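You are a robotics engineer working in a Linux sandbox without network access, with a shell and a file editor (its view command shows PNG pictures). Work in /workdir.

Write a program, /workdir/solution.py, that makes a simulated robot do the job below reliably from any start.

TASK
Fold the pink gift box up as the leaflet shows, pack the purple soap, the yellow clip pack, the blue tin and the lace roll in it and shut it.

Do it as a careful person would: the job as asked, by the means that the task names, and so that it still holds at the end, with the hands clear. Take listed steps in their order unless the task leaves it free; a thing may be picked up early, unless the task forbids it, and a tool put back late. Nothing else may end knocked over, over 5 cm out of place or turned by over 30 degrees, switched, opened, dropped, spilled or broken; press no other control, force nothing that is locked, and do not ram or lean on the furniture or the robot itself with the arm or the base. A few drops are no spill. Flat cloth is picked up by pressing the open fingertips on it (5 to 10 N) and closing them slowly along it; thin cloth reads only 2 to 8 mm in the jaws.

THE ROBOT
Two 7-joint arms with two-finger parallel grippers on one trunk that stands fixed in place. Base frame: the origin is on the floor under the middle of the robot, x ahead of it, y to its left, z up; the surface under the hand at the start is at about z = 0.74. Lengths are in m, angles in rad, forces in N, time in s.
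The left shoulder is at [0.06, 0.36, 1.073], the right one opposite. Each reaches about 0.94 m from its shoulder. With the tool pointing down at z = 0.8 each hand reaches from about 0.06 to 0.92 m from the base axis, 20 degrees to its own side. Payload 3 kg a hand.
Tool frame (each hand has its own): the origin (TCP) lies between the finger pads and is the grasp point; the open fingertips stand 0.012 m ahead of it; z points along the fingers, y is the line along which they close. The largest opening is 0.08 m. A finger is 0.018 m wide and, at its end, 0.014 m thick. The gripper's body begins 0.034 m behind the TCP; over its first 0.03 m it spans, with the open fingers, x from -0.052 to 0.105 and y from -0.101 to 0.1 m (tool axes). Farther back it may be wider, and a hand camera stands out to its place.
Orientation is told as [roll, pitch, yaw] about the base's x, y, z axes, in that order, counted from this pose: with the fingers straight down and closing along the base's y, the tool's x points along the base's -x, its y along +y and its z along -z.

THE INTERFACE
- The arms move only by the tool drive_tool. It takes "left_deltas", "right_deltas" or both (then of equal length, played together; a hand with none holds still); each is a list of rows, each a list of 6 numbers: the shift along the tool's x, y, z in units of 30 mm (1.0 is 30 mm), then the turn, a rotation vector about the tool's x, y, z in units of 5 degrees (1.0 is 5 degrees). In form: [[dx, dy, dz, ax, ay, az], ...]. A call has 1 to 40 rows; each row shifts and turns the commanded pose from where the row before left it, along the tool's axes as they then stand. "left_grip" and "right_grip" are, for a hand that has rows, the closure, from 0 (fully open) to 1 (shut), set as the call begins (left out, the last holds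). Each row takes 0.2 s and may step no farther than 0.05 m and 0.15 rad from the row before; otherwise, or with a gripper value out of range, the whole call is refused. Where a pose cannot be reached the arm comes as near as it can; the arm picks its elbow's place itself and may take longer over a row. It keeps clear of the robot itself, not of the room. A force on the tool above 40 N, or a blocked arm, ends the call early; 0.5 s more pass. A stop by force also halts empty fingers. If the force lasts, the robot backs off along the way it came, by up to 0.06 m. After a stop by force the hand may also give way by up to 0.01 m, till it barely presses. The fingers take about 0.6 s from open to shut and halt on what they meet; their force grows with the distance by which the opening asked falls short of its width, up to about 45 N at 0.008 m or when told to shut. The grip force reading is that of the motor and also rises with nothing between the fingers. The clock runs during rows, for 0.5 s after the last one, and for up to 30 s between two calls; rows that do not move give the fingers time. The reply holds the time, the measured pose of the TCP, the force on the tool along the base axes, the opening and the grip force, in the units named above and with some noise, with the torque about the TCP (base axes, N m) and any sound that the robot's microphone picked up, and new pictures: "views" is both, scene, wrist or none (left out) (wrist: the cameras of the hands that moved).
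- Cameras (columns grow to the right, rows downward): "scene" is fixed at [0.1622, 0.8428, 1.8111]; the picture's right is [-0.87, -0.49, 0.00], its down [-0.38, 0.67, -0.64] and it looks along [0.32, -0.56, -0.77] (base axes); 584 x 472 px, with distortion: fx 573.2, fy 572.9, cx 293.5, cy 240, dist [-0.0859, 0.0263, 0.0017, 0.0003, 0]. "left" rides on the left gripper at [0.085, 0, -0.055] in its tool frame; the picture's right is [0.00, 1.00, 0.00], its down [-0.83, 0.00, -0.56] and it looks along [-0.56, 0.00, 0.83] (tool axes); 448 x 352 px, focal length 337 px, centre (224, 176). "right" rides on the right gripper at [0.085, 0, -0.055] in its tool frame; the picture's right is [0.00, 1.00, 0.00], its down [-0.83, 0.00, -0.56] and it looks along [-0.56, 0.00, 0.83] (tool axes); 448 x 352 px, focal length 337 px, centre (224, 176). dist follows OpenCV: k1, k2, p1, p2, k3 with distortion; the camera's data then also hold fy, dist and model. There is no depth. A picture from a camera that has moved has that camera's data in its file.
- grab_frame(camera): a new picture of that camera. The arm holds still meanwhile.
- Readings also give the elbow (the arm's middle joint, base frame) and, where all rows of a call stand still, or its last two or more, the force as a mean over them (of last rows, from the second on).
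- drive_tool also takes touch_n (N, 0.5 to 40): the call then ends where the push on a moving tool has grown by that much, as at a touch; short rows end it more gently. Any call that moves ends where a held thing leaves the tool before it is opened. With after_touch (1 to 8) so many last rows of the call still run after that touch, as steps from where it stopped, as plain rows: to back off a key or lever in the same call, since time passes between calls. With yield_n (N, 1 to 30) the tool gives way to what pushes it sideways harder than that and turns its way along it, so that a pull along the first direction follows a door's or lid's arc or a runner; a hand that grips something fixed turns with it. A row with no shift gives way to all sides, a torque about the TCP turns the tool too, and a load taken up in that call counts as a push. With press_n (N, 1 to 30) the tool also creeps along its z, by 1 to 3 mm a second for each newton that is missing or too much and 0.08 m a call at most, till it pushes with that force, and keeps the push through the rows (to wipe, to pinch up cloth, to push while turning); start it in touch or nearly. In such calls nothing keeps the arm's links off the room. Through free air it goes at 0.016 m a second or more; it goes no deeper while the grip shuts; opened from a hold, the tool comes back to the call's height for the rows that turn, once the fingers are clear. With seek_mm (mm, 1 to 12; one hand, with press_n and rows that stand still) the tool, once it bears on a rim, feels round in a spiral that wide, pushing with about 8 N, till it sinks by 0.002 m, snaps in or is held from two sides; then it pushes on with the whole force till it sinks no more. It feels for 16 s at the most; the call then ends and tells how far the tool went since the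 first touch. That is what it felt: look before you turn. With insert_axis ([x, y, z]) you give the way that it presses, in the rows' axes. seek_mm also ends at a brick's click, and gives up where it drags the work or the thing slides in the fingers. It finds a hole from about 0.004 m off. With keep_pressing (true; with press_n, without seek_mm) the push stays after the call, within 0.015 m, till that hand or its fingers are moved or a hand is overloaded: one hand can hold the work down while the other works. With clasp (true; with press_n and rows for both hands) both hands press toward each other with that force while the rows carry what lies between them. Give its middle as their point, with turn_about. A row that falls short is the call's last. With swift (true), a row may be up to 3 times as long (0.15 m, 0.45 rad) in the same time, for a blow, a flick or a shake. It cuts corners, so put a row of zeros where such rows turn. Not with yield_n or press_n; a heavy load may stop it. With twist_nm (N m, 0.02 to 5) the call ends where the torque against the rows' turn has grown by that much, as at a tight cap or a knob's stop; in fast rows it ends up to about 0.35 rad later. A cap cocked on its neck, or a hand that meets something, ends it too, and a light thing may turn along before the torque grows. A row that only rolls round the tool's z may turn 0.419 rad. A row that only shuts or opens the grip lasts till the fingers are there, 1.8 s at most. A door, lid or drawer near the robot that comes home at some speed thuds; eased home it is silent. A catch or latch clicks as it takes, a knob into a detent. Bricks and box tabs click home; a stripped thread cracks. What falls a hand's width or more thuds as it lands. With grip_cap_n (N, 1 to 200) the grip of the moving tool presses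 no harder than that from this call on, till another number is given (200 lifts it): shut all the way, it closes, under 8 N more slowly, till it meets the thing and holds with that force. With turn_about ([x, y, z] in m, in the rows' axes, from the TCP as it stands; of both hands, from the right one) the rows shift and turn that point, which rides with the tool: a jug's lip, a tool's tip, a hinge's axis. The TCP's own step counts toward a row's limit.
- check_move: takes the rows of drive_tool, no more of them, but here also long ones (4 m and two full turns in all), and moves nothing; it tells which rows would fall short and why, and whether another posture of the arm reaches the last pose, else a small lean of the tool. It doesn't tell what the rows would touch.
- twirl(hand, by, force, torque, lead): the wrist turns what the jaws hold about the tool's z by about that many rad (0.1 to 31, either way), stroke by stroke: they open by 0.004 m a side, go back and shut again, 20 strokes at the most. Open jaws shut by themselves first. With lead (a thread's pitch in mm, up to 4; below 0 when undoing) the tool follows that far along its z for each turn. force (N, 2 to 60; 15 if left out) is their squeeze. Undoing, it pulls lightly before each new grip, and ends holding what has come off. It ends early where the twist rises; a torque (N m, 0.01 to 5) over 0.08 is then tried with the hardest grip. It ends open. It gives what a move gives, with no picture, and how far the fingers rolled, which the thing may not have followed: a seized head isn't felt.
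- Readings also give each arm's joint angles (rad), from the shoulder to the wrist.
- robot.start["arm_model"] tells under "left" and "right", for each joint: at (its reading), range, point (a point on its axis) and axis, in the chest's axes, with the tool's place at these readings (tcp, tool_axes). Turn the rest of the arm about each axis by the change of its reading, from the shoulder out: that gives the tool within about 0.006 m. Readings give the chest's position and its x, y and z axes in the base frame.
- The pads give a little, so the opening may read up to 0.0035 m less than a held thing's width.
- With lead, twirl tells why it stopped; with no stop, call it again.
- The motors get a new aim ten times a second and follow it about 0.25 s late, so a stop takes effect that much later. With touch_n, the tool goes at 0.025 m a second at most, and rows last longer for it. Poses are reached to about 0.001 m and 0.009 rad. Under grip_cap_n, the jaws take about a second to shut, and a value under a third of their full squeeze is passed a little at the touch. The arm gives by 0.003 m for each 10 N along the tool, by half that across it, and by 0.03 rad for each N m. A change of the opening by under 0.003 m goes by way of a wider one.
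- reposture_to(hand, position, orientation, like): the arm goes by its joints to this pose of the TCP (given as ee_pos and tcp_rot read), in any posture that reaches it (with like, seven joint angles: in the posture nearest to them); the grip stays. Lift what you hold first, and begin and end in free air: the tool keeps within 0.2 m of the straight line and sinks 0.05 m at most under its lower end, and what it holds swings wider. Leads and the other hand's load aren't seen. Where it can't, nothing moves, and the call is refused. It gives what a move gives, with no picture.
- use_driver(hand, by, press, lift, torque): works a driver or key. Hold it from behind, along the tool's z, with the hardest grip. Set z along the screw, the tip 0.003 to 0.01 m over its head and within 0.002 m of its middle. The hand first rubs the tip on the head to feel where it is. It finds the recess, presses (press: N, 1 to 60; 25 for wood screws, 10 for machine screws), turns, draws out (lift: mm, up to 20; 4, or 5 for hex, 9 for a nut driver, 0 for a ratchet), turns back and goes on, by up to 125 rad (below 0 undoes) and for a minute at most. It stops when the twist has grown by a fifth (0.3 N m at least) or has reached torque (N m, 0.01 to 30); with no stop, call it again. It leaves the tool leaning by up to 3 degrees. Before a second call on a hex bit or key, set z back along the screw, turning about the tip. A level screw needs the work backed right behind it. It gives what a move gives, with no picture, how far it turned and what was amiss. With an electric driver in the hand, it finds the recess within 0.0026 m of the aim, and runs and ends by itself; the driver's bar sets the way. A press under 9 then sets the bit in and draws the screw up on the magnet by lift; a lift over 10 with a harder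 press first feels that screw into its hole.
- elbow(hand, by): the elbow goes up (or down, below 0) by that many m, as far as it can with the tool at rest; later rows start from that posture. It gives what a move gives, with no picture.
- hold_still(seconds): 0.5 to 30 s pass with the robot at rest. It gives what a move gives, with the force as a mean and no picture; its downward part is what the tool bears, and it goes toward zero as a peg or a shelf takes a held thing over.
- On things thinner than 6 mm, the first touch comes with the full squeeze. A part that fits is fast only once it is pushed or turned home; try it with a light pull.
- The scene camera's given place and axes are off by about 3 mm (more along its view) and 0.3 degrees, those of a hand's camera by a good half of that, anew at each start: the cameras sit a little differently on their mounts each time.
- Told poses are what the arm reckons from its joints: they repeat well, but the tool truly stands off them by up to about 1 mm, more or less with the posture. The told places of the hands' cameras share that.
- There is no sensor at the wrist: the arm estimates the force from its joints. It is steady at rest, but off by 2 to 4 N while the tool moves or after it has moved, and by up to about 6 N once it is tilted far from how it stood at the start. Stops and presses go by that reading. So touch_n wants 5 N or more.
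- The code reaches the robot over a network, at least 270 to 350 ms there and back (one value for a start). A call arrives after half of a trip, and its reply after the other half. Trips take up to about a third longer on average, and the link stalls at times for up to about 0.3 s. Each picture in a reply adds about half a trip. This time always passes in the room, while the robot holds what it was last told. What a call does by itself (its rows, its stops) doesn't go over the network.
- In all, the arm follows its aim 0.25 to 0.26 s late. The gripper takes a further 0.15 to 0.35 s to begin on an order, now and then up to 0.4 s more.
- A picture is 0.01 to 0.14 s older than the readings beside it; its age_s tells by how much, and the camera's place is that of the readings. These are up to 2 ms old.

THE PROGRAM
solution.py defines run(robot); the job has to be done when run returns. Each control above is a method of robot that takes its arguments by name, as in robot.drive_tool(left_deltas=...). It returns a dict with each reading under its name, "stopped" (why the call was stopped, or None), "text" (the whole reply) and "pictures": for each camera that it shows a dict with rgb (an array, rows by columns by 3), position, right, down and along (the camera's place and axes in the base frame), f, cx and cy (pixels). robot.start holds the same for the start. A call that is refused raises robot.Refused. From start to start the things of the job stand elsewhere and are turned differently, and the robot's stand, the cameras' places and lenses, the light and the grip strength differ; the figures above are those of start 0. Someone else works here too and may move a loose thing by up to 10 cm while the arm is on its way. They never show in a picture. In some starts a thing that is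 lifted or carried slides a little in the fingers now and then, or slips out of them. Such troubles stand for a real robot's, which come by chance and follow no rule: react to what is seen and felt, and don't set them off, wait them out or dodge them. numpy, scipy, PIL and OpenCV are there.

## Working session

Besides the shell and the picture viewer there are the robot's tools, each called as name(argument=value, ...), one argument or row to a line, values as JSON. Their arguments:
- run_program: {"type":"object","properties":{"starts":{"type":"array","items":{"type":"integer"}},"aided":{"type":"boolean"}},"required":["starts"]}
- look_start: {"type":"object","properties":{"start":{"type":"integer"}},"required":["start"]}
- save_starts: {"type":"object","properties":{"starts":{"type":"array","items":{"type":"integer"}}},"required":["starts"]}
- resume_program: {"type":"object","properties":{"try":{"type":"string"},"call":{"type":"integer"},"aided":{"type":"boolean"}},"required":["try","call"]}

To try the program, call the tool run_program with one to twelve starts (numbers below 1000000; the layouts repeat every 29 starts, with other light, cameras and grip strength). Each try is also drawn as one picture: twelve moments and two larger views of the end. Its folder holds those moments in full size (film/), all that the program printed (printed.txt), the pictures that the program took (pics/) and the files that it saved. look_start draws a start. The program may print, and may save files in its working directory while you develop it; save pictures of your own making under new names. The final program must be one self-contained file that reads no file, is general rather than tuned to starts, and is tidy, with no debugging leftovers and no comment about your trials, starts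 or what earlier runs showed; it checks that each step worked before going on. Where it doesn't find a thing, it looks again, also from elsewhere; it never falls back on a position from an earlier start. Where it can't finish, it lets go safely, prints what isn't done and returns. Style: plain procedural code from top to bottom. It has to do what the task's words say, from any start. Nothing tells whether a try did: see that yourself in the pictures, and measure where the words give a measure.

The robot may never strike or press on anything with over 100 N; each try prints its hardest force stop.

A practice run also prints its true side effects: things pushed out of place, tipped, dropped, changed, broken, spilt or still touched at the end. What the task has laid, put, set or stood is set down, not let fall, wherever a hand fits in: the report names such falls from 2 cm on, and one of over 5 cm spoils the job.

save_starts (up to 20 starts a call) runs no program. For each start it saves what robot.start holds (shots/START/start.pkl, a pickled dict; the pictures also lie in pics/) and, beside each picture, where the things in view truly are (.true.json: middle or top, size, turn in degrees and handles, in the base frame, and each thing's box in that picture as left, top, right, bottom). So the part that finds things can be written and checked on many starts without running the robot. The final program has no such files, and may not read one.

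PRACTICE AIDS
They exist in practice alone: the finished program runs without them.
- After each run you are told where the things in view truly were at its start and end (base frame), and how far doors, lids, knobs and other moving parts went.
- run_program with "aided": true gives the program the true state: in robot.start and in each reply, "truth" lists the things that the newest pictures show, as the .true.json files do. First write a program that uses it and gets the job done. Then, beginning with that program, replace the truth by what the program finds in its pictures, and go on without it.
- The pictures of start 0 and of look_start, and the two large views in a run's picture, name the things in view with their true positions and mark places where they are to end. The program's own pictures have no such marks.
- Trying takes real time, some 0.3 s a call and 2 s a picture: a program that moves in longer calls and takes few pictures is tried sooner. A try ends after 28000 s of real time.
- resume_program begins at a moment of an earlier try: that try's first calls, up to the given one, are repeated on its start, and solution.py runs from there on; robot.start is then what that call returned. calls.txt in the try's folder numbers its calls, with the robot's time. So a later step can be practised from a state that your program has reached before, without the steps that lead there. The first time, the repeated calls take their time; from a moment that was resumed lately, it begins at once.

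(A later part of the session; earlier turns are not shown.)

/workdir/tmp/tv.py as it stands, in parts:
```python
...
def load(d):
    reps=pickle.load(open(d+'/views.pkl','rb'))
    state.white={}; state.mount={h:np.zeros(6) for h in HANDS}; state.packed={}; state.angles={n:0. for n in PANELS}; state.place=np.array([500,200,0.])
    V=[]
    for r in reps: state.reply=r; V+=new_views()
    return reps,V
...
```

```bash
cd /workdir && cat src/p3.py src/p4.py
```

```text
# ---------------------------------------------------------------- looking

def footprint():
    """Points round the outside of the box as it is folded now, in the box frame."""
    frames = panel_frames((0, 0, 0), state.angles)
    corners = np.vstack([apply(pose, outline(name, CARD / 2))[:, :2] for name, pose in frames.items()])
    hull = cv2.convexHull(corners.astype(np.float32))[:, 0]
    return np.vstack([np.linspace(a, b, int(np.linalg.norm(b - a) / 30) + 1, endpoint=False)
                      for a, b in zip(hull, np.roll(hull, -1, 0))])


def box_middle():
    rim = footprint()
    return apply(box_frame(), (*(rim.min(0) + rim.max(0)) / 2, 0))[:2]


def photograph(poses):
    travel(poses, rest=2, pictures=True, openings={hand: 80 for hand in HANDS})
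    return new_views()


def facing_poses(x, y, height=220):
    """Both hands over the table, their cameras looking at (x, y) from either side."""
    x = np.clip(x, 400, 620)
    return {hand: tip(x, y + s * 170, TABLE_Z + height, -90 * s) for hand, s in SIDE_OF.items()}


def locate(views, choices=()):
    """Find the box and the angles of its creased panels in these pictures; False if they don't fit."""
    fit(views, reaches=(10, 6))
    if mismatch(views) > 0.015:
        search(views, state.place[2] + np.arange(-24, 25, 4))
        fit(views, reaches=(10, 6))
    scan(views, choices)
    fit(views, state.creased)
    if mismatch(views) > 0.025:
        search(views, state.place[2] + np.arange(-180, 180, 6))
        fit(views, reaches=(10, 6))
        for name in state.creased:
            scan(views, [{name: angle} for angle in range(0, 121, 12)])
        fit(views, state.creased)
    return mismatch(views) < 0.04


def look(choices=()):
    """Measure the box from above with both hands' cameras."""
    for height in (220, 300, 380, 240):
        middle = box_middle()
        found = locate(photograph(facing_poses(*middle, height)), choices)
        if found and np.linalg.norm(box_middle() - middle) < 50:
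            return
    raise Unfinished("the box could not be made out")


def survey():
    """Find the table's edge, the board and the flat box, and learn how the cameras sit."""
    for x, y in ((540, 0), (480, -60), (600, 60), (540, 0)):
        views = photograph({"left": tip(x, 480 + y, 1140, -90), "right": tip(x, -300 + y / 2, 1090, 90, 12)})
        state.edge = find_table_edge(views)
        search(views, range(-180, 180, 5))
        fit(views)
        if mismatch(views) > 0.05 or not map_obstacles(views):
            continue
        x, y = box_middle()
        views += photograph(facing_poses(x, y))
        views += photograph({hand: tip(np.clip(x - 60, 370, 540), y + s * 150, TABLE_Z + 250)
                             for hand, s in SIDE_OF.items()})
        fit(views, calibrate=True)
        if max(mismatch([view]) for view in views[2:]) < 0.02:
            return
        state.mount = {hand: np.zeros(6) for hand in HANDS}
    raise Unfinished("the flat box or the goods were not found")


# ---------------------------------------------------------------- where to work on the box

FEEL_DEPTH = 2.5


def go(paths, hold=0, feel=None, **options):
    """One move of a step: poses of the box frame for each hand, and the seconds to stay after it.

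    With feel, that hand ends the move on the table, and its later heights count from there.
    """
    paths = {hand: way if isinstance(way, list) else [way] for hand, way in paths.items()}
    return SimpleNamespace(paths=paths, hold=hold, feel=feel, options=options)


def excess(values):
    """By how much the greatest of each row of values is over 0."""
    return np.maximum(values, 0).max(-1)


def room_at(points):
    cells = (points[..., 1::-1] - MAP_CORNER[::-1]) / MAP_CELL
    return sample(state.room, np.clip(cells, 0, np.array(state.room.shape[::-1]) - 1))


def box_trouble(boxes, margin=0):
    """How badly the box would lie in these frames: near the board or the leaflet, or off the table."""
    points = footprint() @ np.swapaxes(boxes[:, :2, :2], 1, 2) + boxes[:, None, :2, 3]
    return (2 * excess(14 + margin - room_at(points)) + 2 * excess(points[..., 0] - state.edge - TABLE_DEPTH)
            + excess(200 - points[..., 0]) + np.maximum(0, state.edge + 60 - boxes[:, 0, 3]))


def hand_trouble(hand, poses):
    """How badly a hand would do in each row of poses: out of reach, or near what it must not touch."""
    axis, tips = poses[..., :3, 2], fingertip(poses)
    wrist = poses[..., :3, 3] - 210 * axis
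    arm = wrist - shoulder(hand)
    along = (arm * axis).sum(-1)
    reach = np.hypot(along, np.linalg.norm(arm - along[..., None] * axis, axis=-1) - 88)
    twist = np.abs(heading(hand, poses) - easy_heading(hand, poses))
    ends = np.array([(0, 103, -34), (0, -103, -34), (107, 0, -52), (0, 0, 12)], float)
    ends = ends @ np.swapaxes(poses[..., :3, :3], -1, -2) + poses[..., None, :3, 3]
    beyond = (ends[..., 0] - 0.3 * (ends[..., 2] - TABLE_Z)).max(-1) - state.edge - TABLE_DEPTH
    height = tips[..., 2] - TABLE_Z
    return (excess(reach - 675) + 0.02 * reach.max(-1) - 12 + excess(300 - reach) + excess(300 - wrist[..., 0])
            + 2 * excess(twist - 140) + 2 * excess(beyond) + 2 * excess((40 - room_at(tips)) * (height < 35))
            + excess((state.edge + 18 - tips[..., 0]) * (height < 1)))


def arms_trouble(poses):
    """How near each wrist comes to the other arm, seen from above, in each row of pairs of poses."""
    wrists = {hand: (pose[..., :3, 3] - 230 * pose[..., :3, 2])[..., :2] for hand, pose in poses.items()}
    trouble = 0
    for hand, other in (HANDS, HANDS[::-1]):
        arm, wrist = wrists[other] - shoulder(other)[:2], wrists[hand] - shoulder(other)[:2]
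        part = (arm * wrist).sum(-1) / (arm * arm).sum(-1)
        aside = SIDE_OF[hand] * (arm[..., 0] * wrist[..., 1] - arm[..., 1] * wrist[..., 0]) / np.linalg.norm(arm, axis=-1)
        trouble = trouble + excess((175 - aside) * (part < 0.92))
    return trouble


def snapshots(moves):
    """The hands' poses at moments through a step, one for every few centimetres that a hand goes."""
    shots, now = [], {}
    for one in moves:
        for index in range(max(len(way) for way in one.paths.values())):
            now = dict(now, **{hand: way[index] for hand, way in one.paths.items() if index < len(way)})
            if not shots or max(np.abs((now[hand] - shots[-1][hand])[:3] * (100, 100, 100, 1)).max() for hand in now) > 35:
                shots.append(now)
        if one.hold or one.feel:
            shots.append(now)
    return shots


def step_trouble(moves, boxes):
    """How badly these moves would go with the box in each of these frames."""
    shots = snapshots(moves)
    poses = {hand: boxes[:, None] @ np.array([shot[hand] for shot in shots]) for hand in shots[0]}
    total = sum(hand_trouble(hand, poses[hand]) for hand in poses)
    return total + arms_trouble(poses) if len(poses) == 2 else total


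def rehearse(moves, place):
    """Whether the robot says that it could make these moves with the box at that place."""
    box = on_table(place)
    stages = [{hand: box @ shot[hand] if hand in shot else parked(hand) for hand in HANDS} for shot in snapshots(moves)]
    return can_follow(stages_to(stages[0])[1:] + stages[1:])


def ranked(ways, place):
    """The ways of doing a step at that place, with how badly each would go, the best first."""
    troubles = [step_trouble(moves, on_table(place)[None])[0] for moves in ways]
    return [(troubles[k], ways[k]) for k in np.argsort(troubles)]


def workable(ways, place, limit):
    """The best way that is under this limit of trouble and passes its rehearsal, if there is one."""
    return next((moves for trouble, moves in ranked(ways, place) if trouble < limit and rehearse(moves, place)), None)


def best_place(steps):
    """The place that suits the first of these steps, and as far as can be the others too."""
    places = np.stack(np.meshgrid(state.edge + np.arange(60, 300, 12), np.arange(-40, 380, 20),
                                  np.arange(-130, -40, 10), indexing="ij"), -1).reshape(-1, 3)
    lying = box_trouble(on_table(places), 8)
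    places, lying = places[lying < lying.min() + 25], lying[lying < lying.min() + 25]
    troubles = [np.min([step_trouble(moves, on_table(places)) for moves in ways], 0) for ways in steps]
    later = np.minimum(np.max(troubles, 0), 40) + 0.3 * np.minimum(np.mean(troubles, 0), 40)
    costs = 2 * (lying + troubles[0]) + later + 0.05 * np.abs(places[:, 2] + 90)
    first = places[costs.argmin()]
    for _ in range(10):
        best = costs.argmin()
        if workable(steps[0], places[best], troubles[0][best] + 10):
            return places[best]
        costs += 1000 * (np.abs(places - places[best]) < (20, 30, 15)).all(1)
    return first


def side_grip(s, v, z, yaw=90, out=0):
    """The pose for pinching a raised side as it stands."""
    lean = turned_about((s * 91.5, 0, CARD / 2), (0, s * (90 - state.angles[NAME_OF[s] + " side"]), 0))
    return lean @ tip(s * (91.5 + out), v, z, yaw)


def carry_to(target):
    """Pinch a raised side, slide the box to an open spot, turn it there and slide it to the target."""
    rim = footprint()
    centre = (rim.min(0) + rim.max(0)) / 2
    start, end = (np.array([*apply(on_table(place), (*centre, 0))[:2], place[2]]) for place in (state.place, target))
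    spots = [(x, y) for x in state.edge + np.arange(90, 340, 30) for y in np.arange(0, 460, 30)]
    routes, swing = [], wrap(end[2] - start[2])
    for turn in (swing, swing - 360 * np.sign(swing)):
        for spot in spots + [start[:2], end[:2]]:
            corners = [start, (*spot, start[2]), (*spot, start[2] + turn), (*end[:2], start[2] + turn)]
            routes.append(np.vstack([np.linspace(a, b, 12) for a, b in zip(corners, corners[1:])]))
    routes = np.array(routes)
    boxes = on_table(routes) @ frame((*-centre, 0))
    lying = box_trouble(boxes.reshape(-1, 4, 4)).reshape(boxes.shape[:2])
    costs = 2 * lying.max(1) + lying.mean(1) + 0.02 * np.linalg.norm(np.diff(routes, axis=1), axis=2).sum(1)
    grips = [(hand, s, yaw) for hand in HANDS for s in NAME_OF if state.angles[NAME_OF[s] + " side"] > 55
             for yaw in ((90, 270) if state.angles["back wall"] < 15 else (90,))]
    if not grips:
        return
    costs = np.array([costs + 2 * hand_trouble(hand, boxes @ side_grip(s, 0, 28, yaw)) for hand, s, yaw in grips])
    which, route = np.unravel_index(costs.argmin(), costs.shape)
    hand, s, yaw = grips[which]
    grip = side_grip(s, 0, 28, yaw)
    perform([go({hand: side_grip(s, 0, 90, yaw)}, openings={hand: 40}), go({hand: grip}, step=20),
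             go({hand: grip}, openings={hand: 0}, rest=4)], far=True)
    way = [box @ frame((0, 0, 1.5)) @ grip for box in boxes[route, [0, 11, *range(13, 24), 35]]]
    way = [pose for k, pose in enumerate(way) if k == 0 or not np.allclose(pose, way[k - 1])]
    try:
        drive({hand: way + [boxes[route, -1] @ grip]}, step=16, rest=1)
    finally:
        held = state.aim[hand] @ np.linalg.inv(grip)
        state.place = np.array([*held[:2, 3], np.degrees(np.arctan2(held[1, 0], held[0, 0]))])
    perform([go({hand: grip}, openings={hand: 30}, rest=2), go({hand: side_grip(s, 0, 80, yaw)}, step=20)], hover=False)


def parked(hand, far=False):
    """A pose on the hand's own side of the box, out of the other hand's way."""
    s = SIDE_OF[hand]
    y = 100 + s * 440 if far else box_middle()[1] + s * 360
    return tip(450, np.clip(y, -340, 640), TABLE_Z + 260, -90 * s)


def perform(moves, hover=True, far=False):
    """Play a step's moves; after the first, which only hovers, see that the box is still in its place."""
    if hover:
        zero_drift()
        first, moves = moves[0], moves[1:]
        poses = {hand: box_frame() @ first.paths[hand][0] if hand in first.paths else parked(hand, far)
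                 for hand in HANDS}
        travel(poses, rest=2, pictures=True, **first.options)
        views, place = [view for view in new_views() if view.hand in first.paths], state.place
        fit(views, reaches=(8, 4), give=0.5)
        shifted, state.place = np.linalg.norm((state.place - place) * (1, 1, 2)) > 4, place
        if shifted or mismatch(views) > 0.06:
            raise Trouble("the box is not where it was")
    level = {hand: 0.0 for hand in HANDS}
    for one in moves:
        move({hand: [frame((0, 0, level[hand])) @ pose for pose in way] for hand, way in one.paths.items()},
             **one.options)
        if one.feel:
            held_up = tool_pose(one.feel)[2, 3] - state.aim[one.feel][2, 3]
            level[one.feel] = np.clip(held_up - FEEL_DEPTH, -1, 1.5)
        if one.hold:
            wait(one.hold)


def choose_way(steps):
    """The way to do the first of these steps; the box is moved first if it lies badly for that."""
    ways = steps[0]
    moves = workable(ways, state.place, 15 - box_trouble(box_frame()[None])[0])
    if moves is None and max(state.angles["left side"], state.angles["right side"]) > 55:
        place = best_place(steps)
        if np.abs(wrap(place[2] - state.place[2])) > 4 or np.linalg.norm(place[:2] - state.place[:2]) > 8:
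            carry_to(place)
            look()
    return moves or workable(ways, state.place, 80) or ranked(ways, state.place)[0][1]


# ---------------------------------------------------------------- the folds

def both_ways(fold, *arguments):
    """A two-handed step with either hand as the worker."""
    return [fold(worker, holder, *arguments) for worker, holder in (HANDS, HANDS[::-1])]


def first_stroke(worker, finger, length, most):
    """Lift a flat panel's edge by friction, which leaves it standing a little off the table.

    finger(x, z) is the pose whose pushing edge is x from the crease and z over the table.
    """
    arc = [finger(length * cos(a) - 7.5, length * sin(a)) for a in range(0, most + 1, 3)]
    return [
        go({worker: [finger(length + 12, 14), finger(length + 8, 9), finger(length + 6, 6)]}, step=20),
        go({worker: finger(length + 6, -FEEL_DEPTH)}, step=1, rest=1, feel=worker),
        go({worker: [finger(length + 6, 1), finger(length + 1, 0), finger(length - 6, 0), finger(length - 6, -2)]}, step=1),
        go({worker: arc}, rest=12)]


def edge_lift(worker, finger, length, most, seconds):
    """Get in under a flat panel's edge and push the panel over to the angle `most`."""
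    arm = length - 9

    def lean(angle):
        return np.interp(angle, (60, 110), (0, 25))

    def behind(angle):
        out = arm + np.interp(angle, (152, 176), (0, 14))
        off = 1.5 + 18 * max(0, -sin(angle + lean(angle)))
        return finger(out * cos(angle) + off * sin(angle), 1.5 + out * sin(angle) - off * cos(angle), lean(angle))

    rising = [finger((length - 1.5) * cos(a), max(2, length * sin(a) - 11), lean(a)) for a in range(15, 91, 5)]
    away = 34 if most < 140 else 12
    return [
        *first_stroke(worker, finger, length, 33),
        go({worker: [finger(length + 2, length / 2), finger(length + 6, 7), finger(length + 6, 4), finger(length + 5, 1.5)]},
           step=8),
        go({worker: rising + [behind(a) for a in [*range(95, most, 5), most]]}, hold=seconds),
        go({worker: [behind(a) for a in range(most - 10, 95, -10)]
            + [finger(12, arm + 2, 18), finger(away, arm + 6, 15), finger(away, 75, 15)]})]


def press_and_lift(worker, holder, s, crease, v, length, most, seconds):
    """Crease a panel at the box's left or right while the other hand holds the card down."""
    def press(z):
        return mirrored(tip(-52, v, z, 0, -20, at=(9, 0)), s)

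    def finger(x, z, lean=0):
        return mirrored(tip(crease + x, v, z, 180, -lean, at=(-9, 0)), s)

    return [go({holder: press(75), worker: finger(length + 16, 75)}, openings={holder: NEARLY_SHUT, worker: NEARLY_SHUT}),
            go({holder: press(10)}, step=20), go({holder: press(-8)}, step=2, rest=1),
            *edge_lift(worker, finger, length, most, seconds), go({holder: press(75)})]


def side_ways(s):
    return [way for v in (0, -40, 40) for way in both_ways(press_and_lift, s, 91.5, v, 49.5, 137, 6)]


def wing_ways(s):
    """The wings get only a light crease: their spring against the sides is what keeps the lid shut."""
    return both_ways(press_and_lift, s, 87.5, 192, 40.7, 100, 1)


def fold_ear(worker, holder, s, e):
    """Pinch the tip of the back (e = 1) or front (e = -1) ear and swing it in about its crease."""
    arm = 47 if e > 0 else 49

    def ear(angle, z=27, out=0):
        pose = tip(91.5 + out - arm * sin(angle), e * (63 + arm * cos(angle)), z, 180 - e * (90 - angle))
        return mirrored(pose, s)

    def wall(z):
        return tip(-s * (91.5 + 0.176 * (z - 1.5)), -e * (40 + 0.2 * (z - 27)), z, 90, -22 * e, -10 * s)

    return [go({holder: wall(90), worker: ear(0, 90, 4)}, openings={holder: 40, worker: 40}),
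            go({holder: wall(27), worker: ear(0, 27, 4)}, step=20),
            go({holder: wall(27), worker: ear(0)}, openings={holder: 0, worker: 0}, rest=4),
            go({worker: [ear(a) for a in np.linspace(0, 152, 23)[1:]]}, hold=7),
            go({worker: [ear(a) for a in np.linspace(152, 90, 10)[1:]]}),
            go({holder: [], worker: []}, openings={holder: 32, worker: 32}, rest=3),
            go({holder: wall(90), worker: ear(90, 90)})]


def ear_ways(s, e):
    return both_ways(fold_ear, s, e)


def roll_front_wall(worker, holder, s):
    """Raise the front wall, roll its top and the inner wall over the ears and press the tabs home.

    Of two creases this close, the one that gives first takes all the bending. So the finger
    bears near the inner wall's root till the wall top has been creased.
    """
    gap = 54

    def wall(z, out=0):
        return mirrored(tip(91.5 + out, 30, z, 90, 25), s)

    def finger(v, z, u=-52):
        return mirrored(tip(u, v, z, 0, 0, -3 if z < 30 else 0, at=(0, gap / 2 + 14)), s)

    def astride(z, v=-63.5):
        return mirrored(tip(-52, v, z), s)

    def toward(angle):
        return np.array([-cos(angle), sin(angle)])

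    def bearing(front, top, inner, out):
        """The point of the inner wall's face that is `out` from its root, with the creases at these angles."""
        root = (-66.7, 1.5) + 49 * toward(front) + 6.5 * toward(front + top)
        return root + out * toward(front + top + inner) - 1.5 * toward(front + top + inner + 90)

    def raising(angle):
        front = (angle - 15) / 1.4
        v, z = bearing(front, (angle - front) / 2, (angle - front) / 2, 47 if angle < 90 else 40)
        return finger(v, max(4, z - 7) if angle < 90 else z)

    return [
        go({holder: wall(90, 4), worker: finger(-185, 90, 15)}, openings={holder: 40, worker: gap}),
        go({holder: wall(30, 4)}, step=20),
        go({holder: wall(30)}, openings={holder: 0}, rest=4),
        *first_stroke(worker, lambda x, z: finger(-122.2 - x, z, 15), 46.8, 48),
        go({worker: [finger(-160, 40, 15), finger(-180, 30, 15), finger(-180, 7), finger(-180, 4)]}, step=10),
        go({worker: [raising(a) for a in range(20, 131, 5)]}, hold=5),
        go({worker: [raising(a) for a in range(120, 89, -10)] + [finger(-145, 85), finger(-145, 56)]}, step=12),
        go({worker: [finger(-112, 66), finger(-85, 73), finger(*bearing(86, 14, 14, 18))]}, step=5),
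        go({worker: [finger(*bearing(86, top, min(24, 6 + top / 1.8), 18)) for top in range(20, 71, 5)]}, hold=3),
        go({worker: [finger(-38, 60), finger(-18, 60), finger(-18, 38)]}, step=4),
        go({worker: astride(38, -54)}, openings={worker: 30}, step=4, rest=2),
        go({worker: astride(14, -54)}, step=4),
        go({worker: astride(14, -60)}, openings={worker: 18}, step=2, rest=2),
        go({worker: astride(14)}, openings={worker: 0}, step=2, rest=4),
        go({worker: []}, grip_cap_n=7, rest=4),
        go({worker: astride(3)}, step=1.5, rest=3),
        go({worker: astride(12), holder: []}, openings={worker: 30, holder: 34}, step=4, rest=2, grip_cap_n=200),
        go({worker: astride(80), holder: wall(90, 2)}, step=20)]


def front_wall_ways():
    return both_ways(roll_front_wall, 1) + both_ways(roll_front_wall, -1)


def fold_flap(worker, holder, s):
    """The flap is creased past square, so that it finds its way in behind the front wall by itself."""
    def press(z):
        return tip(0, 146, z, 90, -25, at=(9, 0))

    def finger(x, z, lean=0):
        return tip(s * 45, 238.4 + x, z, 270, -lean, at=(-9, 0))

    return [go({holder: press(80), worker: finger(58, 80)}, openings={holder: 60, worker: NEARLY_SHUT}),
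            go({holder: press(10)}, step=20), go({holder: press(-8)}, step=2, rest=1),
            *edge_lift(worker, finger, 41.6, 180, 8), go({holder: press(80)})]


def flap_ways():
    return [fold_flap("left", "right", -1), fold_flap("right", "left", 1)]


def raise_back_wall(worker, holder, s):
    """Pinch a wing and swing the lid, and the back wall with it, upright."""
    def wall(z):
        return mirrored(tip(-91.5, -30 - 0.7 * (z - 28), z, 90, -35), s)

    def wing(angle, z=22, out=0):
        pose = tip(87.5 + out, 187 + 0.53 * (z - 22), z, 270, -28)
        return mirrored(turned_about((0, 66.6, 1.5), (angle, 0, 0)) @ pose, s)

    return [go({holder: wall(80), worker: wing(0, 80, 12)}, openings={holder: 40, worker: 60}),
            go({holder: wall(28), worker: wing(0, 22, 12)}, step=20),
            go({holder: wall(28), worker: wing(0)}, openings={holder: 0, worker: 0}, rest=4),
            go({worker: [wing(a) for a in range(3, 91, 3)]}, hold=7),
            go({worker: [wing(a) for a in range(87, 47, -3)]}),
            go({worker: wing(48, 22, 12), holder: []}, openings={worker: 60, holder: 34}, rest=3),
            go({worker: wing(48, 80, 12), holder: wall(80)})]


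def back_wall_ways():
    return [raise_back_wall("right", "left", 1), raise_back_wall("left", "right", -1)]


def crease(panel, ways, later, expected, good):
    """Fold a panel till it is seen to rest at an angle within `good`; `later` are the next steps' ways."""
    if panel not in state.creased:
        state.creased.append(panel)
    for _ in range(TRIES):
        try:
            perform(choose_way([ways] + later))
            state.angles[panel] = expected
        except Trouble as trouble:
            print(f"{panel}: {trouble}")
            let_go()
        look([{panel: angle} for angle in range(0, 121, 8)])
        if good[0] <= state.angles[panel] <= good[1]:
            return
    raise Unfinished(f"the {panel} could not be folded")


def lock_front_wall(ways):
    """Roll the front wall till its tabs click into their slots and it is seen to stay."""
    parts = ("front wall", "wall top", "inner wall")
    state.creased += parts
    shapes = [(a, b, c) for a in (0, 25, 45, 65, 90) for b in (0, 35, 70) for c in (0, 35, 70, 100)]
    for _ in range(TRIES):
        state.clicks = 0
        try:
            perform(choose_way([ways]))
            state.angles.update(zip(parts, (90, 80, 99)))
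        except Trouble as trouble:
            print(f"front wall: {trouble}")
            let_go()
        look([dict(zip(parts, shape)) for shape in shapes])
        if state.clicks >= 2 and state.angles["front wall"] > 80:
            return
    raise Unfinished("the front wall did not lock")


def fold_box():
    first = min(NAME_OF, key=lambda s: ranked(side_ways(s), state.place)[0][0])
    sides = {NAME_OF[s] + " side": side_ways(s) for s in (first, -first)}
    ears = {f"{NAME_OF[s]} {end} ear": ear_ways(s, e) for s in NAME_OF for end, e in (("front", -1), ("back", 1))}
    wings = {NAME_OF[s] + " wing": wing_ways(s) for s in NAME_OF}
    front, flap, back = front_wall_ways(), flap_ways(), back_wall_ways()
    for panel, ways in sides.items():
        crease(panel, ways, [*ears.values(), front], 81, (70, 100))
    for panel, ways in ears.items():
        crease(panel, ways, [*ears.values(), front], 88, (78, 105))
    lock_front_wall(front)
    for panel, ways in wings.items():
        crease(panel, ways, [*wings.values(), flap, back], 50, (38, 75))
    crease("flap", flap, [back], 102, (98, 120))
    state.creased.append("lid")
    crease("back wall", back, [], 41, (30, 70))
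```

```bash
cd /workdir && cat src/p9.py src/dbg.py build.sh tmp/tg.py tmp/gv.py
```

```text
def begin(robot):
    state.robot, state.reply = robot, robot.start
    state.aim = {hand: tool_pose(hand) for hand in HANDS}
    state.mount = {hand: np.zeros(6) for hand in HANDS}
    state.pinching = {hand: False for hand in HANDS}
    state.place = np.array([520.0, 170.0, 0.0])
    state.angles = {name: 0.0 for name in PANELS}
    state.white, state.packed, state.creased, state.clicks = {}, {}, [], 0


def run(robot):
    begin(robot)
    try:
        survey()
        fold_box()
    except (Trouble, Unfinished) as trouble:
        print("Not done:", trouble)
        let_go()


# ======== development only
import pickle, os, time as _time, json as _json
np.set_printoptions(precision=1, suppress=True, linewidth=220)
CFG = _json.loads('''@CFG@''')
_D = SimpleNamespace(calls=0, T={}, new=[], done=[], log=None, n=0, t0=_time.time())
_TN = {'left wing': 'left lid wing', 'right wing': 'right lid wing', 'flap': 'lid flap'}
def _ab(n): return ''.join(w[0] for w in n.split()).upper() if n != 'flap' else 'LF'
def _note(r):
    tr = r.get('truth')
    if tr:
        tr = tr['things'] if isinstance(tr, dict) else tr
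        _D.new = [t['name'] for t in tr]; _D.T.update({t['name']: t for t in tr})
def _true():
    b = _D.T.get('pink gift box') if 'pink gift box' in _D.new else None
    an = {n: _D.T['pink gift box ' + _TN.get(n, n)]['now'] for n in PANELS if 'pink gift box ' + _TN.get(n, n) in _D.new}
    return (np.array([b['centre'][0] * 1000, b['centre'][1] * 1000, b['yaw']]) if b else None), an
class _Robot:
    def __init__(s, r): s.r = r; s.Refused = r.Refused; s.start = r.start
    def __getattr__(s, name):
        def call(*a, **k):
            t0 = _time.time()
            try: r = getattr(s.r, name)(*a, **k)
            except s.Refused as e: _say('REFUSED', name, e); raise
            _D.calls += 1; _note(r)
            if name == 'check_move': print(_D.calls, 'CHECK', f'{_time.time()-t0:.1f}s', len(k['left_deltas']), r['text'][:CFG.get('chk', 160)].replace('\n', ' / '), file=_D.log, flush=True)
            if name in ('drive_tool', 'hold_still'):
                B = np.linalg.inv(box_frame()); keep = state.reply; state.reply = r
                t = f"{_D.calls} t={r['time']:.0f}"
                for h in HANDS:
                    if h + '_deltas' in k or name == 'hold_still':
                        t += f" {h[0]}{fingertip(B @ tool_pose(h))} F{np.round(B[:3, :3] @ np.array(r[h + '_wrist_force'])).astype(int)} o{opening(h):.0f}"
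                state.reply = keep
                if r['stopped']: t += ' STOP ' + str(r['stopped'])[:200]
                t += ''.join(' ' + l[:200] for l in r['text'].split('\n') if 'heard' in l or 'short' in l)
                if name == 'drive_tool' and CFG.get('peek') and _D.step in CFG['peek'] and k.get('views') != 'wrist':
                    cam = CFG.get('cam', 'scene'); cam = [h for h in HANDS if h + '_deltas' in k][-1] if cam == 'own' else cam
                    _note(s.r.grab_frame(camera=cam)); _D.calls += 1; p, an = _true()
                    t += ' | ' + ' '.join(f'{_ab(n)}={a:.0f}' for n, a in an.items() if n in CFG.get('show', PANELS) and abs(a) > 0.6)
                    if p is not None: t += f" box{apply(B, (*p[:2], 740))[:2]} {wrap(p[2] - state.place[2]):.0f}"
                print(t, file=_D.log, flush=True)
            return r
        return call
def _say(*a):
    print(*a); print(*a, file=_D.log, flush=True)
_new_views = new_views
def new_views():
    _D.n += 1
    keep = {k: v for k, v in vars(state).items() if k not in ('robot', 'room')}
    if CFG.get('save', 1): pickle.dump(dict(state=keep, step=_D.step, calls=_D.calls), open(f'v{_D.n:03d}.pkl', 'wb'))
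    _D.views = _new_views()
    return _D.views
def _report(tag):
    p, an = _true()
    t = f"{tag} v{_D.n} c{_D.calls} t={state.reply['time']:.0f} at[{state.place[0]:.0f},{state.place[1]:.0f},{state.place[2]:.0f}] mm={mismatch(_D.views):.3f}"
    if p is not None: t += f" err[{state.place[0]-p[0]:.1f},{state.place[1]-p[1]:.1f},{wrap(state.place[2]-p[2]):.1f}]"
    for n in PANELS:
        if n == _D.step or (n in an and abs(an[n] - state.angles[n]) > 4) or (_D.step == 'front wall' and n in ('wall top', 'inner wall')) or (_D.step == 'shut' and n in ('lid', 'back wall', 'flap', 'left wing', 'right wing')):
            t += f" {_ab(n)}={state.angles[n]:.0f}/{an[n]:.0f}" if n in an else f" {_ab(n)}={state.angles[n]:.0f}"
    _say(t)
_look = look
def look(*a, **k):
    try: _look(*a, **k)
    finally:
        _report('  look'); pickle.dump(dict(state={k: v for k, v in vars(state).items() if k != 'robot'}, done=_D.done, calls=_D.calls, n=_D.n), open(f'ck_{_D.calls}.pkl', 'wb'))
_carry_to = carry_to
def carry_to(t):
    _say('  carry', np.array(t)); _carry_to(t)
def _step(fn, name):
    def wrapped(*a, **k):
        n = name(*a)
        if n in _D.done: return
        _D.step = n
        pickle.dump(dict(state={k: v for k, v in vars(state).items() if k != 'robot'}, done=_D.done, calls=_D.calls, n=_D.n), open(f'ck_{_D.calls}.pkl', 'wb'))
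        if CFG.get('until') == n: raise SystemExit
        _say(f'{n} (call {_D.calls}, real {_time.time()-_D.t0:.0f})')
        out = fn(*a, **k); _D.done.append(n)
        if n == 'survey': _report(f'  edge {state.edge}')
        return out
    return wrapped
survey = _step(survey, lambda: 'survey')
crease = _step(crease, lambda p, *a: p)
lock_front_wall = _step(lock_front_wall, lambda *a: 'front wall')
if 'pack' in globals(): pack = _step(pack, lambda n, *a: n)
if 'shut_box' in globals(): shut_box = _step(shut_box, lambda *a: 'shut')
TRIES = CFG.get('tries', TRIES)
_begin = begin
def begin(robot):
    _D.log = open('log.txt', 'w'); _D.step = ''
    _begin(_Robot(robot)); _note(robot.start)
    if CFG.get('resume'):
        c = pickle.load(open(CFG['resume'], 'rb'))
        vars(state).update(c['state']); _D.done = c['done']; _D.calls = c['calls']; _D.n = c['n']
#!/bin/bash
# build.sh final | build.sh '{"resume": "...", "until": "...", "peek": [...]}'
cd /workdir
if [ "$1" = final ]; then cat src/p[1-9].py > solution.py
else (cat src/p[1-9].py; sed "s|@CFG@|${1:-{\}}|" src/dbg.py) > solution.py; fi
python3 -m pyflakes solution.py 2>/dev/null; python3 -m py_compile solution.py && wc -l solution.py
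exec(open('/workdir/tmp/gv.py').read().split("if __name__")[0])
_f=fit_good
def fit_good(*a):
    r=_f(*a); last.append(r[1]); return r
for d in sorted(glob.glob('runs/069_*')):
    T=pickle.load(open(d+'/truth.pkl','rb')); c=pickle.load(open(d+'/v006.pkl','rb'))['state']
    for n in (1,4,5,6):
        V=loadv(d,n); state.mount=c['mount']; state.edge=c['edge']; state.place=c['place']
        v=[v for v in V if v.hand=='right'][0]; out=f'{d[-7:]} {n}'
        for g in GOODS:
            last=[]; t0=time.time(); r=sight(g,v); t=T[g]
            out+=f' | {g.split()[-1]:4s} '+(f"{r.place[0]-t['centre'][0]*1000:4.1f} {r.place[1]-t['centre'][1]*1000:4.1f} {0 if GOODS[g].round else (r.place[2]-t['yaw']+90)%180-90:4.1f} L{r.level:.0f}" if r else 'none')+f' m{min(last+[9]):.1f}'
        print(out)
import sys,pickle,glob,time,json,os
exec(''.join(open(f'/workdir/src/{p}.py').read() for p in ('p1','p2','p2b','p3') if os.path.exists(f'/workdir/src/{p}.py')))
np.set_printoptions(precision=1,suppress=True,linewidth=200)
def loadv(d,n):
    c=pickle.load(open(f'{d}/v{n:03d}.pkl','rb')); vars(state).update(c['state']); return new_views()
def mont(ims,cols,path='/workdir/tmp/m1.png',sc=1):
    ims=list(ims)
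    while len(ims)%cols: ims.append(ims[0]*0)
    m=np.vstack([np.hstack(ims[i:i+cols]) for i in range(0,len(ims),cols)])
    cv2.imwrite(path,cv2.resize(m,None,fx=sc,fy=sc,interpolation=cv2.INTER_AREA)[:,:,::-1])
def im(v): return np.clip(v.rgb,0,255).astype(np.uint8).copy()
if __name__=='__main__':
    ims=[]
    for d in sorted(glob.glob('runs/069_*')):
        a=loadv(d,4); ims+=[im(v) for v in a]
        ims+=[im(v) for n in (5,6) for v in loadv(d,n) if v.hand=='right']
    mont(ims,4,sc=0.85)
```

```bash
cd /workdir && python3 - <<'E'
import json,glob
for s in (0,3,6,7,14,20):
    d=json.load(open(sorted(glob.glob(f'shots/{s}/**/*scene*.true.json',recursive=True))[0]))
    th=d['things'] if isinstance(d,dict) else d
    for t in th:
        if 'box' not in t['name']: print(s,{k:v for k,v in t.items() if k not in('box','pixels')})
E
cat old/e15.py
```

```text
0 {'name': 'purple soap', 'centre': [0.723, -0.079, 0.757], 'size': [0.044, 0.066, 0.018], 'yaw': -89.0, 'tilt': 0, 'foot_top_z': [0.748, 0.766]}
0 {'name': 'yellow clip pack', 'centre': [0.725, -0.163, 0.756], 'size': [0.04, 0.07, 0.017], 'yaw': -89.0, 'tilt': 0, 'foot_top_z': [0.748, 0.765]}
0 {'name': 'blue tin', 'centre': [0.634, -0.165, 0.757], 'size': [0.048, 0.048, 0.018], 'yaw': -89.0, 'tilt': 0, 'foot_top_z': [0.748, 0.766]}
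0 {'name': 'lace roll', 'centre': [0.632, -0.081, 0.757], 'size': [0.048, 0.048, 0.018], 'yaw': -89.0, 'tilt': 0, 'foot_top_z': [0.748, 0.766]}
0 {'name': 'board of goods', 'centre': [0.681, -0.122, 0.744], 'size': [0.17, 0.19, 0.008], 'yaw': -89.0, 'tilt': 0, 'foot_top_z': [0.74, 0.748]}
3 {'name': 'purple soap', 'centre': [0.6, -0.355, 0.757], 'size': [0.044, 0.066, 0.018], 'yaw': -176.0, 'tilt': 0, 'foot_top_z': [0.748, 0.766]}
3 {'name': 'yellow clip pack', 'centre': [0.516, -0.36, 0.756], 'size': [0.04, 0.07, 0.017], 'yaw': -176.0, 'tilt': 0, 'foot_top_z': [0.748, 0.765]}
3 {'name': 'blue tin', 'centre': [0.51, -0.27, 0.757], 'size': [0.048, 0.048, 0.018], 'yaw': -176.0, 'tilt': 0, 'foot_top_z': [0.748, 0.766]}
3 {'name': 'lace roll', 'centre': [0.594, -0.264, 0.757], 'size': [0.048, 0.048, 0.018], 'yaw': -176.0, 'tilt': 0, 'foot_top_z': [0.748, 0.766]}
3 {'name': 'board of goods', 'centre': [0.555, -0.315, 0.744], 'size': [0.17, 0.19, 0.008], 'yaw': -176.0, 'tilt': 0, 'foot_top_z': [0.74, 0.748]}
6 {'name': 'purple soap', 'centre': [0.442, -0.229, 0.757], 'size': [0.044, 0.066, 0.018], 'yaw': -53.0, 'tilt': 0, 'foot_top_z': [0.748, 0.766]}
6 {'name': 'yellow clip pack', 'centre': [0.493, -0.296, 0.756], 'size': [0.04, 0.07, 0.017], 'yaw': -53.0, 'tilt': 0, 'foot_top_z': [0.748, 0.765]}
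6 {'name': 'blue tin', 'centre': [0.42, -0.351, 0.757], 'size': [0.048, 0.048, 0.018], 'yaw': -53.0, 'tilt': 0, 'foot_top_z': [0.748, 0.766]}
6 {'name': 'lace roll', 'centre': [0.369, -0.283, 0.757], 'size': [0.048, 0.048, 0.018], 'yaw': -53.0, 'tilt': 0, 'foot_top_z': [0.748, 0.766]}
6 {'name': 'board of goods', 'centre': [0.433, -0.288, 0.744], 'size': [0.17, 0.19, 0.008], 'yaw': -53.0, 'tilt': 0, 'foot_top_z': [0.74, 0.748]}
7 {'name': 'purple soap', 'centre': [0.559, -0.118, 0.757], 'size': [0.044, 0.066, 0.018], 'yaw': 61.0, 'tilt': 0, 'foot_top_z': [0.748, 0.766]}
7 {'name': 'yellow clip pack', 'centre': [0.6, -0.045, 0.756], 'size': [0.04, 0.07, 0.017], 'yaw': 61.0, 'tilt': 0, 'foot_top_z': [0.748, 0.765]}
7 {'name': 'blue tin', 'centre': [0.68, -0.09, 0.757], 'size': [0.048, 0.048, 0.018], 'yaw': 61.0, 'tilt': 0, 'foot_top_z': [0.748, 0.766]}
7 {'name': 'lace roll', 'centre': [0.639, -0.163, 0.757], 'size': [0.048, 0.048, 0.018], 'yaw': 61.0, 'tilt': 0, 'foot_top_z': [0.748, 0.766]}
7 {'name': 'board of goods', 'centre': [0.617, -0.103, 0.744], 'size': [0.17, 0.19, 0.008], 'yaw': 61.0, 'tilt': 0, 'foot_top_z': [0.74, 0.748]}
14 {'name': 'purple soap', 'centre': [0.627, -0.072, 0.757], 'size': [0.044, 0.066, 0.018], 'yaw': 70.0, 'tilt': 0, 'foot_top_z': [0.748, 0.766]}
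14 {'name': 'yellow clip pack', 'centre': [0.656, 0.007, 0.756], 'size': [0.04, 0.07, 0.017], 'yaw': 70.0, 'tilt': 0, 'foot_top_z': [0.748, 0.765]}
14 {'name': 'blue tin', 'centre': [0.741, -0.025, 0.757], 'size': [0.048, 0.048, 0.018], 'yaw': 70.0, 'tilt': 0, 'foot_top_z': [0.748, 0.766]}
14 {'name': 'lace roll', 'centre': [0.712, -0.104, 0.757], 'size': [0.048, 0.048, 0.018], 'yaw': 70.0, 'tilt': 0, 'foot_top_z': [0.748, 0.766]}
20 {'name': 'purple soap', 'centre': [0.521, -0.179, 0.757], 'size': [0.044, 0.066, 0.018], 'yaw': -161.0, 'tilt': 0, 'foot_top_z': [0.748, 0.766]}
20 {'name': 'yellow clip pack', 'centre': [0.442, -0.206, 0.756], 'size': [0.04, 0.07, 0.017], 'yaw': -161.0, 'tilt': 0, 'foot_top_z': [0.748, 0.765]}
20 {'name': 'blue tin', 'centre': [0.412, -0.12, 0.757], 'size': [0.048, 0.048, 0.018], 'yaw': -161.0, 'tilt': 0, 'foot_top_z': [0.748, 0.766]}
20 {'name': 'lace roll', 'centre': [0.492, -0.093, 0.757], 'size': [0.048, 0.048, 0.018], 'yaw': -161.0, 'tilt': 0, 'foot_top_z': [0.748, 0.766]}
20 {'name': 'board of goods', 'centre': [0.468, -0.152, 0.744], 'size': [0.17, 0.19, 0.008], 'yaw': -161.0, 'tilt': 0, 'foot_top_z': [0.74, 0.748]}
def down(x,y,z,yaw): 
    Q=rpy(0,0,yaw); return np.array([x,y,z])-Q[:,2]*0.012,Q
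def pack(name,u,v,yaw,w,dy):
    t=G.T[name]; x,y,_=t['centre']; py=t['yaw']+dy
    go(right=down(x,y,0.87,py),right_grip=max(0,1-(w+20)/80))
    go(right=down(x,y,0.7565,py),step=0.02,hold=1)
    grip('right',0,n=5,grip_cap_n=15)
    go(right=down(x,y,0.87,py),step=0.03)
    go(right=[tip(u,v,130,yaw),tip(u,v,40,yaw)]);go(right=tip(u,v,11,yaw),step=0.008,hold=1,tag='set')
    grip('right',w+4,n=4)
    go(right=tip(u,v,70,yaw),step=0.02)
def push(u0,u1):
    go(right=tip(u0,3,70,180),right_grip=1-36/80);go(right=tip(u0,3,12,180),step=0.02)
    go(right=[tip(u1,3,12,180),tip(u0,3,12,180)],step=0.006);go(right=tip(u0,3,130,180));A(cam='right')
def run(robot):
    init(robot);A(); setbox();G.quiet=1
    go(left=tip(-300,-100,200,90),right=tip(230,0,150,180));A()
    pack('yellow clip pack',34,3,90,40,-90);push(-5,30)
    pack('blue tin',-35,-22,90,48,-90);go(right=shift('right',(0,0,60)))
    pack('lace roll',-35,29,90,48,-90);push(10,-21)
    pack('purple soap',4,8,180,66,0);go(right=shift('right',(0,0,60)))
    still('right',grip_cap_n=200);go(right=tip(0,0,180,90));A(cam='right')
    for n in ('yellow clip pack','blue tin','lace roll','purple soap'): print(n,G.B.T@(np.array(G.T[n]['centre'])-G.c)*1000,G.T[n]['yaw'])
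```

```bash
cd /workdir && python3 tmp/gv.py && python3 tmp/tg.py
```

```text
start14 1 | pack none m2.5 | tin  none m9.0 | roll none m9.0 | soap none m3.8
start14 4 | pack -0.8  1.2 -0.9 L8 m1.7 | tin  none m4.8 | roll -1.1  0.8  0.0 L8 m0.3 | soap none m2.6
start14 5 | pack none m9.0 | tin  none m9.0 | roll none m9.0 | soap -5.9  1.5 -0.2 L0 m0.8
start14 6 | pack none m9.0 | tin  none m4.5 | roll -0.2  0.7  0.0 L8 m0.2 | soap none m9.0
start20 1 | pack none m9.0 | tin  none m9.0 | roll none m9.0 | soap  0.3  4.8 -1.5 L0 m2.2
start20 4 | pack none m6.8 | tin  none m3.9 | roll none m9.0 | soap none m2.3
start20 5 | pack  0.4 -1.5 -1.4 L8 m1.5 | tin  none m9.0 | roll none m9.0 | soap  0.9 -1.6 -0.3 L8 m1.6
start20 6 | pack none m9.0 | tin  none m4.6 | roll -0.1 -0.5  0.0 L8 m0.4 | soap none m9.0
_start6 1 | pack none m9.0 | tin  -4.1  2.7  0.0 L0 m2.1 | roll -4.1  3.7  0.0 L0 m1.6 | soap none m9.0
_start6 4 | pack -1.3  2.6  0.6 L8 m1.6 | tin  -0.7  6.7  0.0 L0 m2.1 | roll -2.2  6.5  0.0 L0 m0.8 | soap none m3.0
_start6 5 | pack -0.8  1.8 -1.7 L8 m1.8 | tin  none m9.0 | roll none m9.0 | soap  1.5  2.1 -1.0 L8 m2.2
_start6 6 | pack none m9.0 | tin  none m4.7 | roll -0.6  0.1  0.0 L8 m0.1 | soap none m9.0
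_start7 1 | pack none m3.3 | tin  none m4.7 | roll none m9.0 | soap none m2.7
_start7 4 | pack none m2.2 | tin  none m4.5 | roll -0.6  1.6  0.0 L8 m1.0 | soap -1.8  8.7 -1.4 L0 m2.1
_start7 5 | pack none m9.0 | tin  none m9.0 | roll none m9.0 | soap -4.9  2.9 -0.6 L0 m0.5
_start7 6 | pack none m9.0 | tin  none m4.8 | roll  0.3  1.0  0.0 L8 m0.2 | soap none m9.0
```

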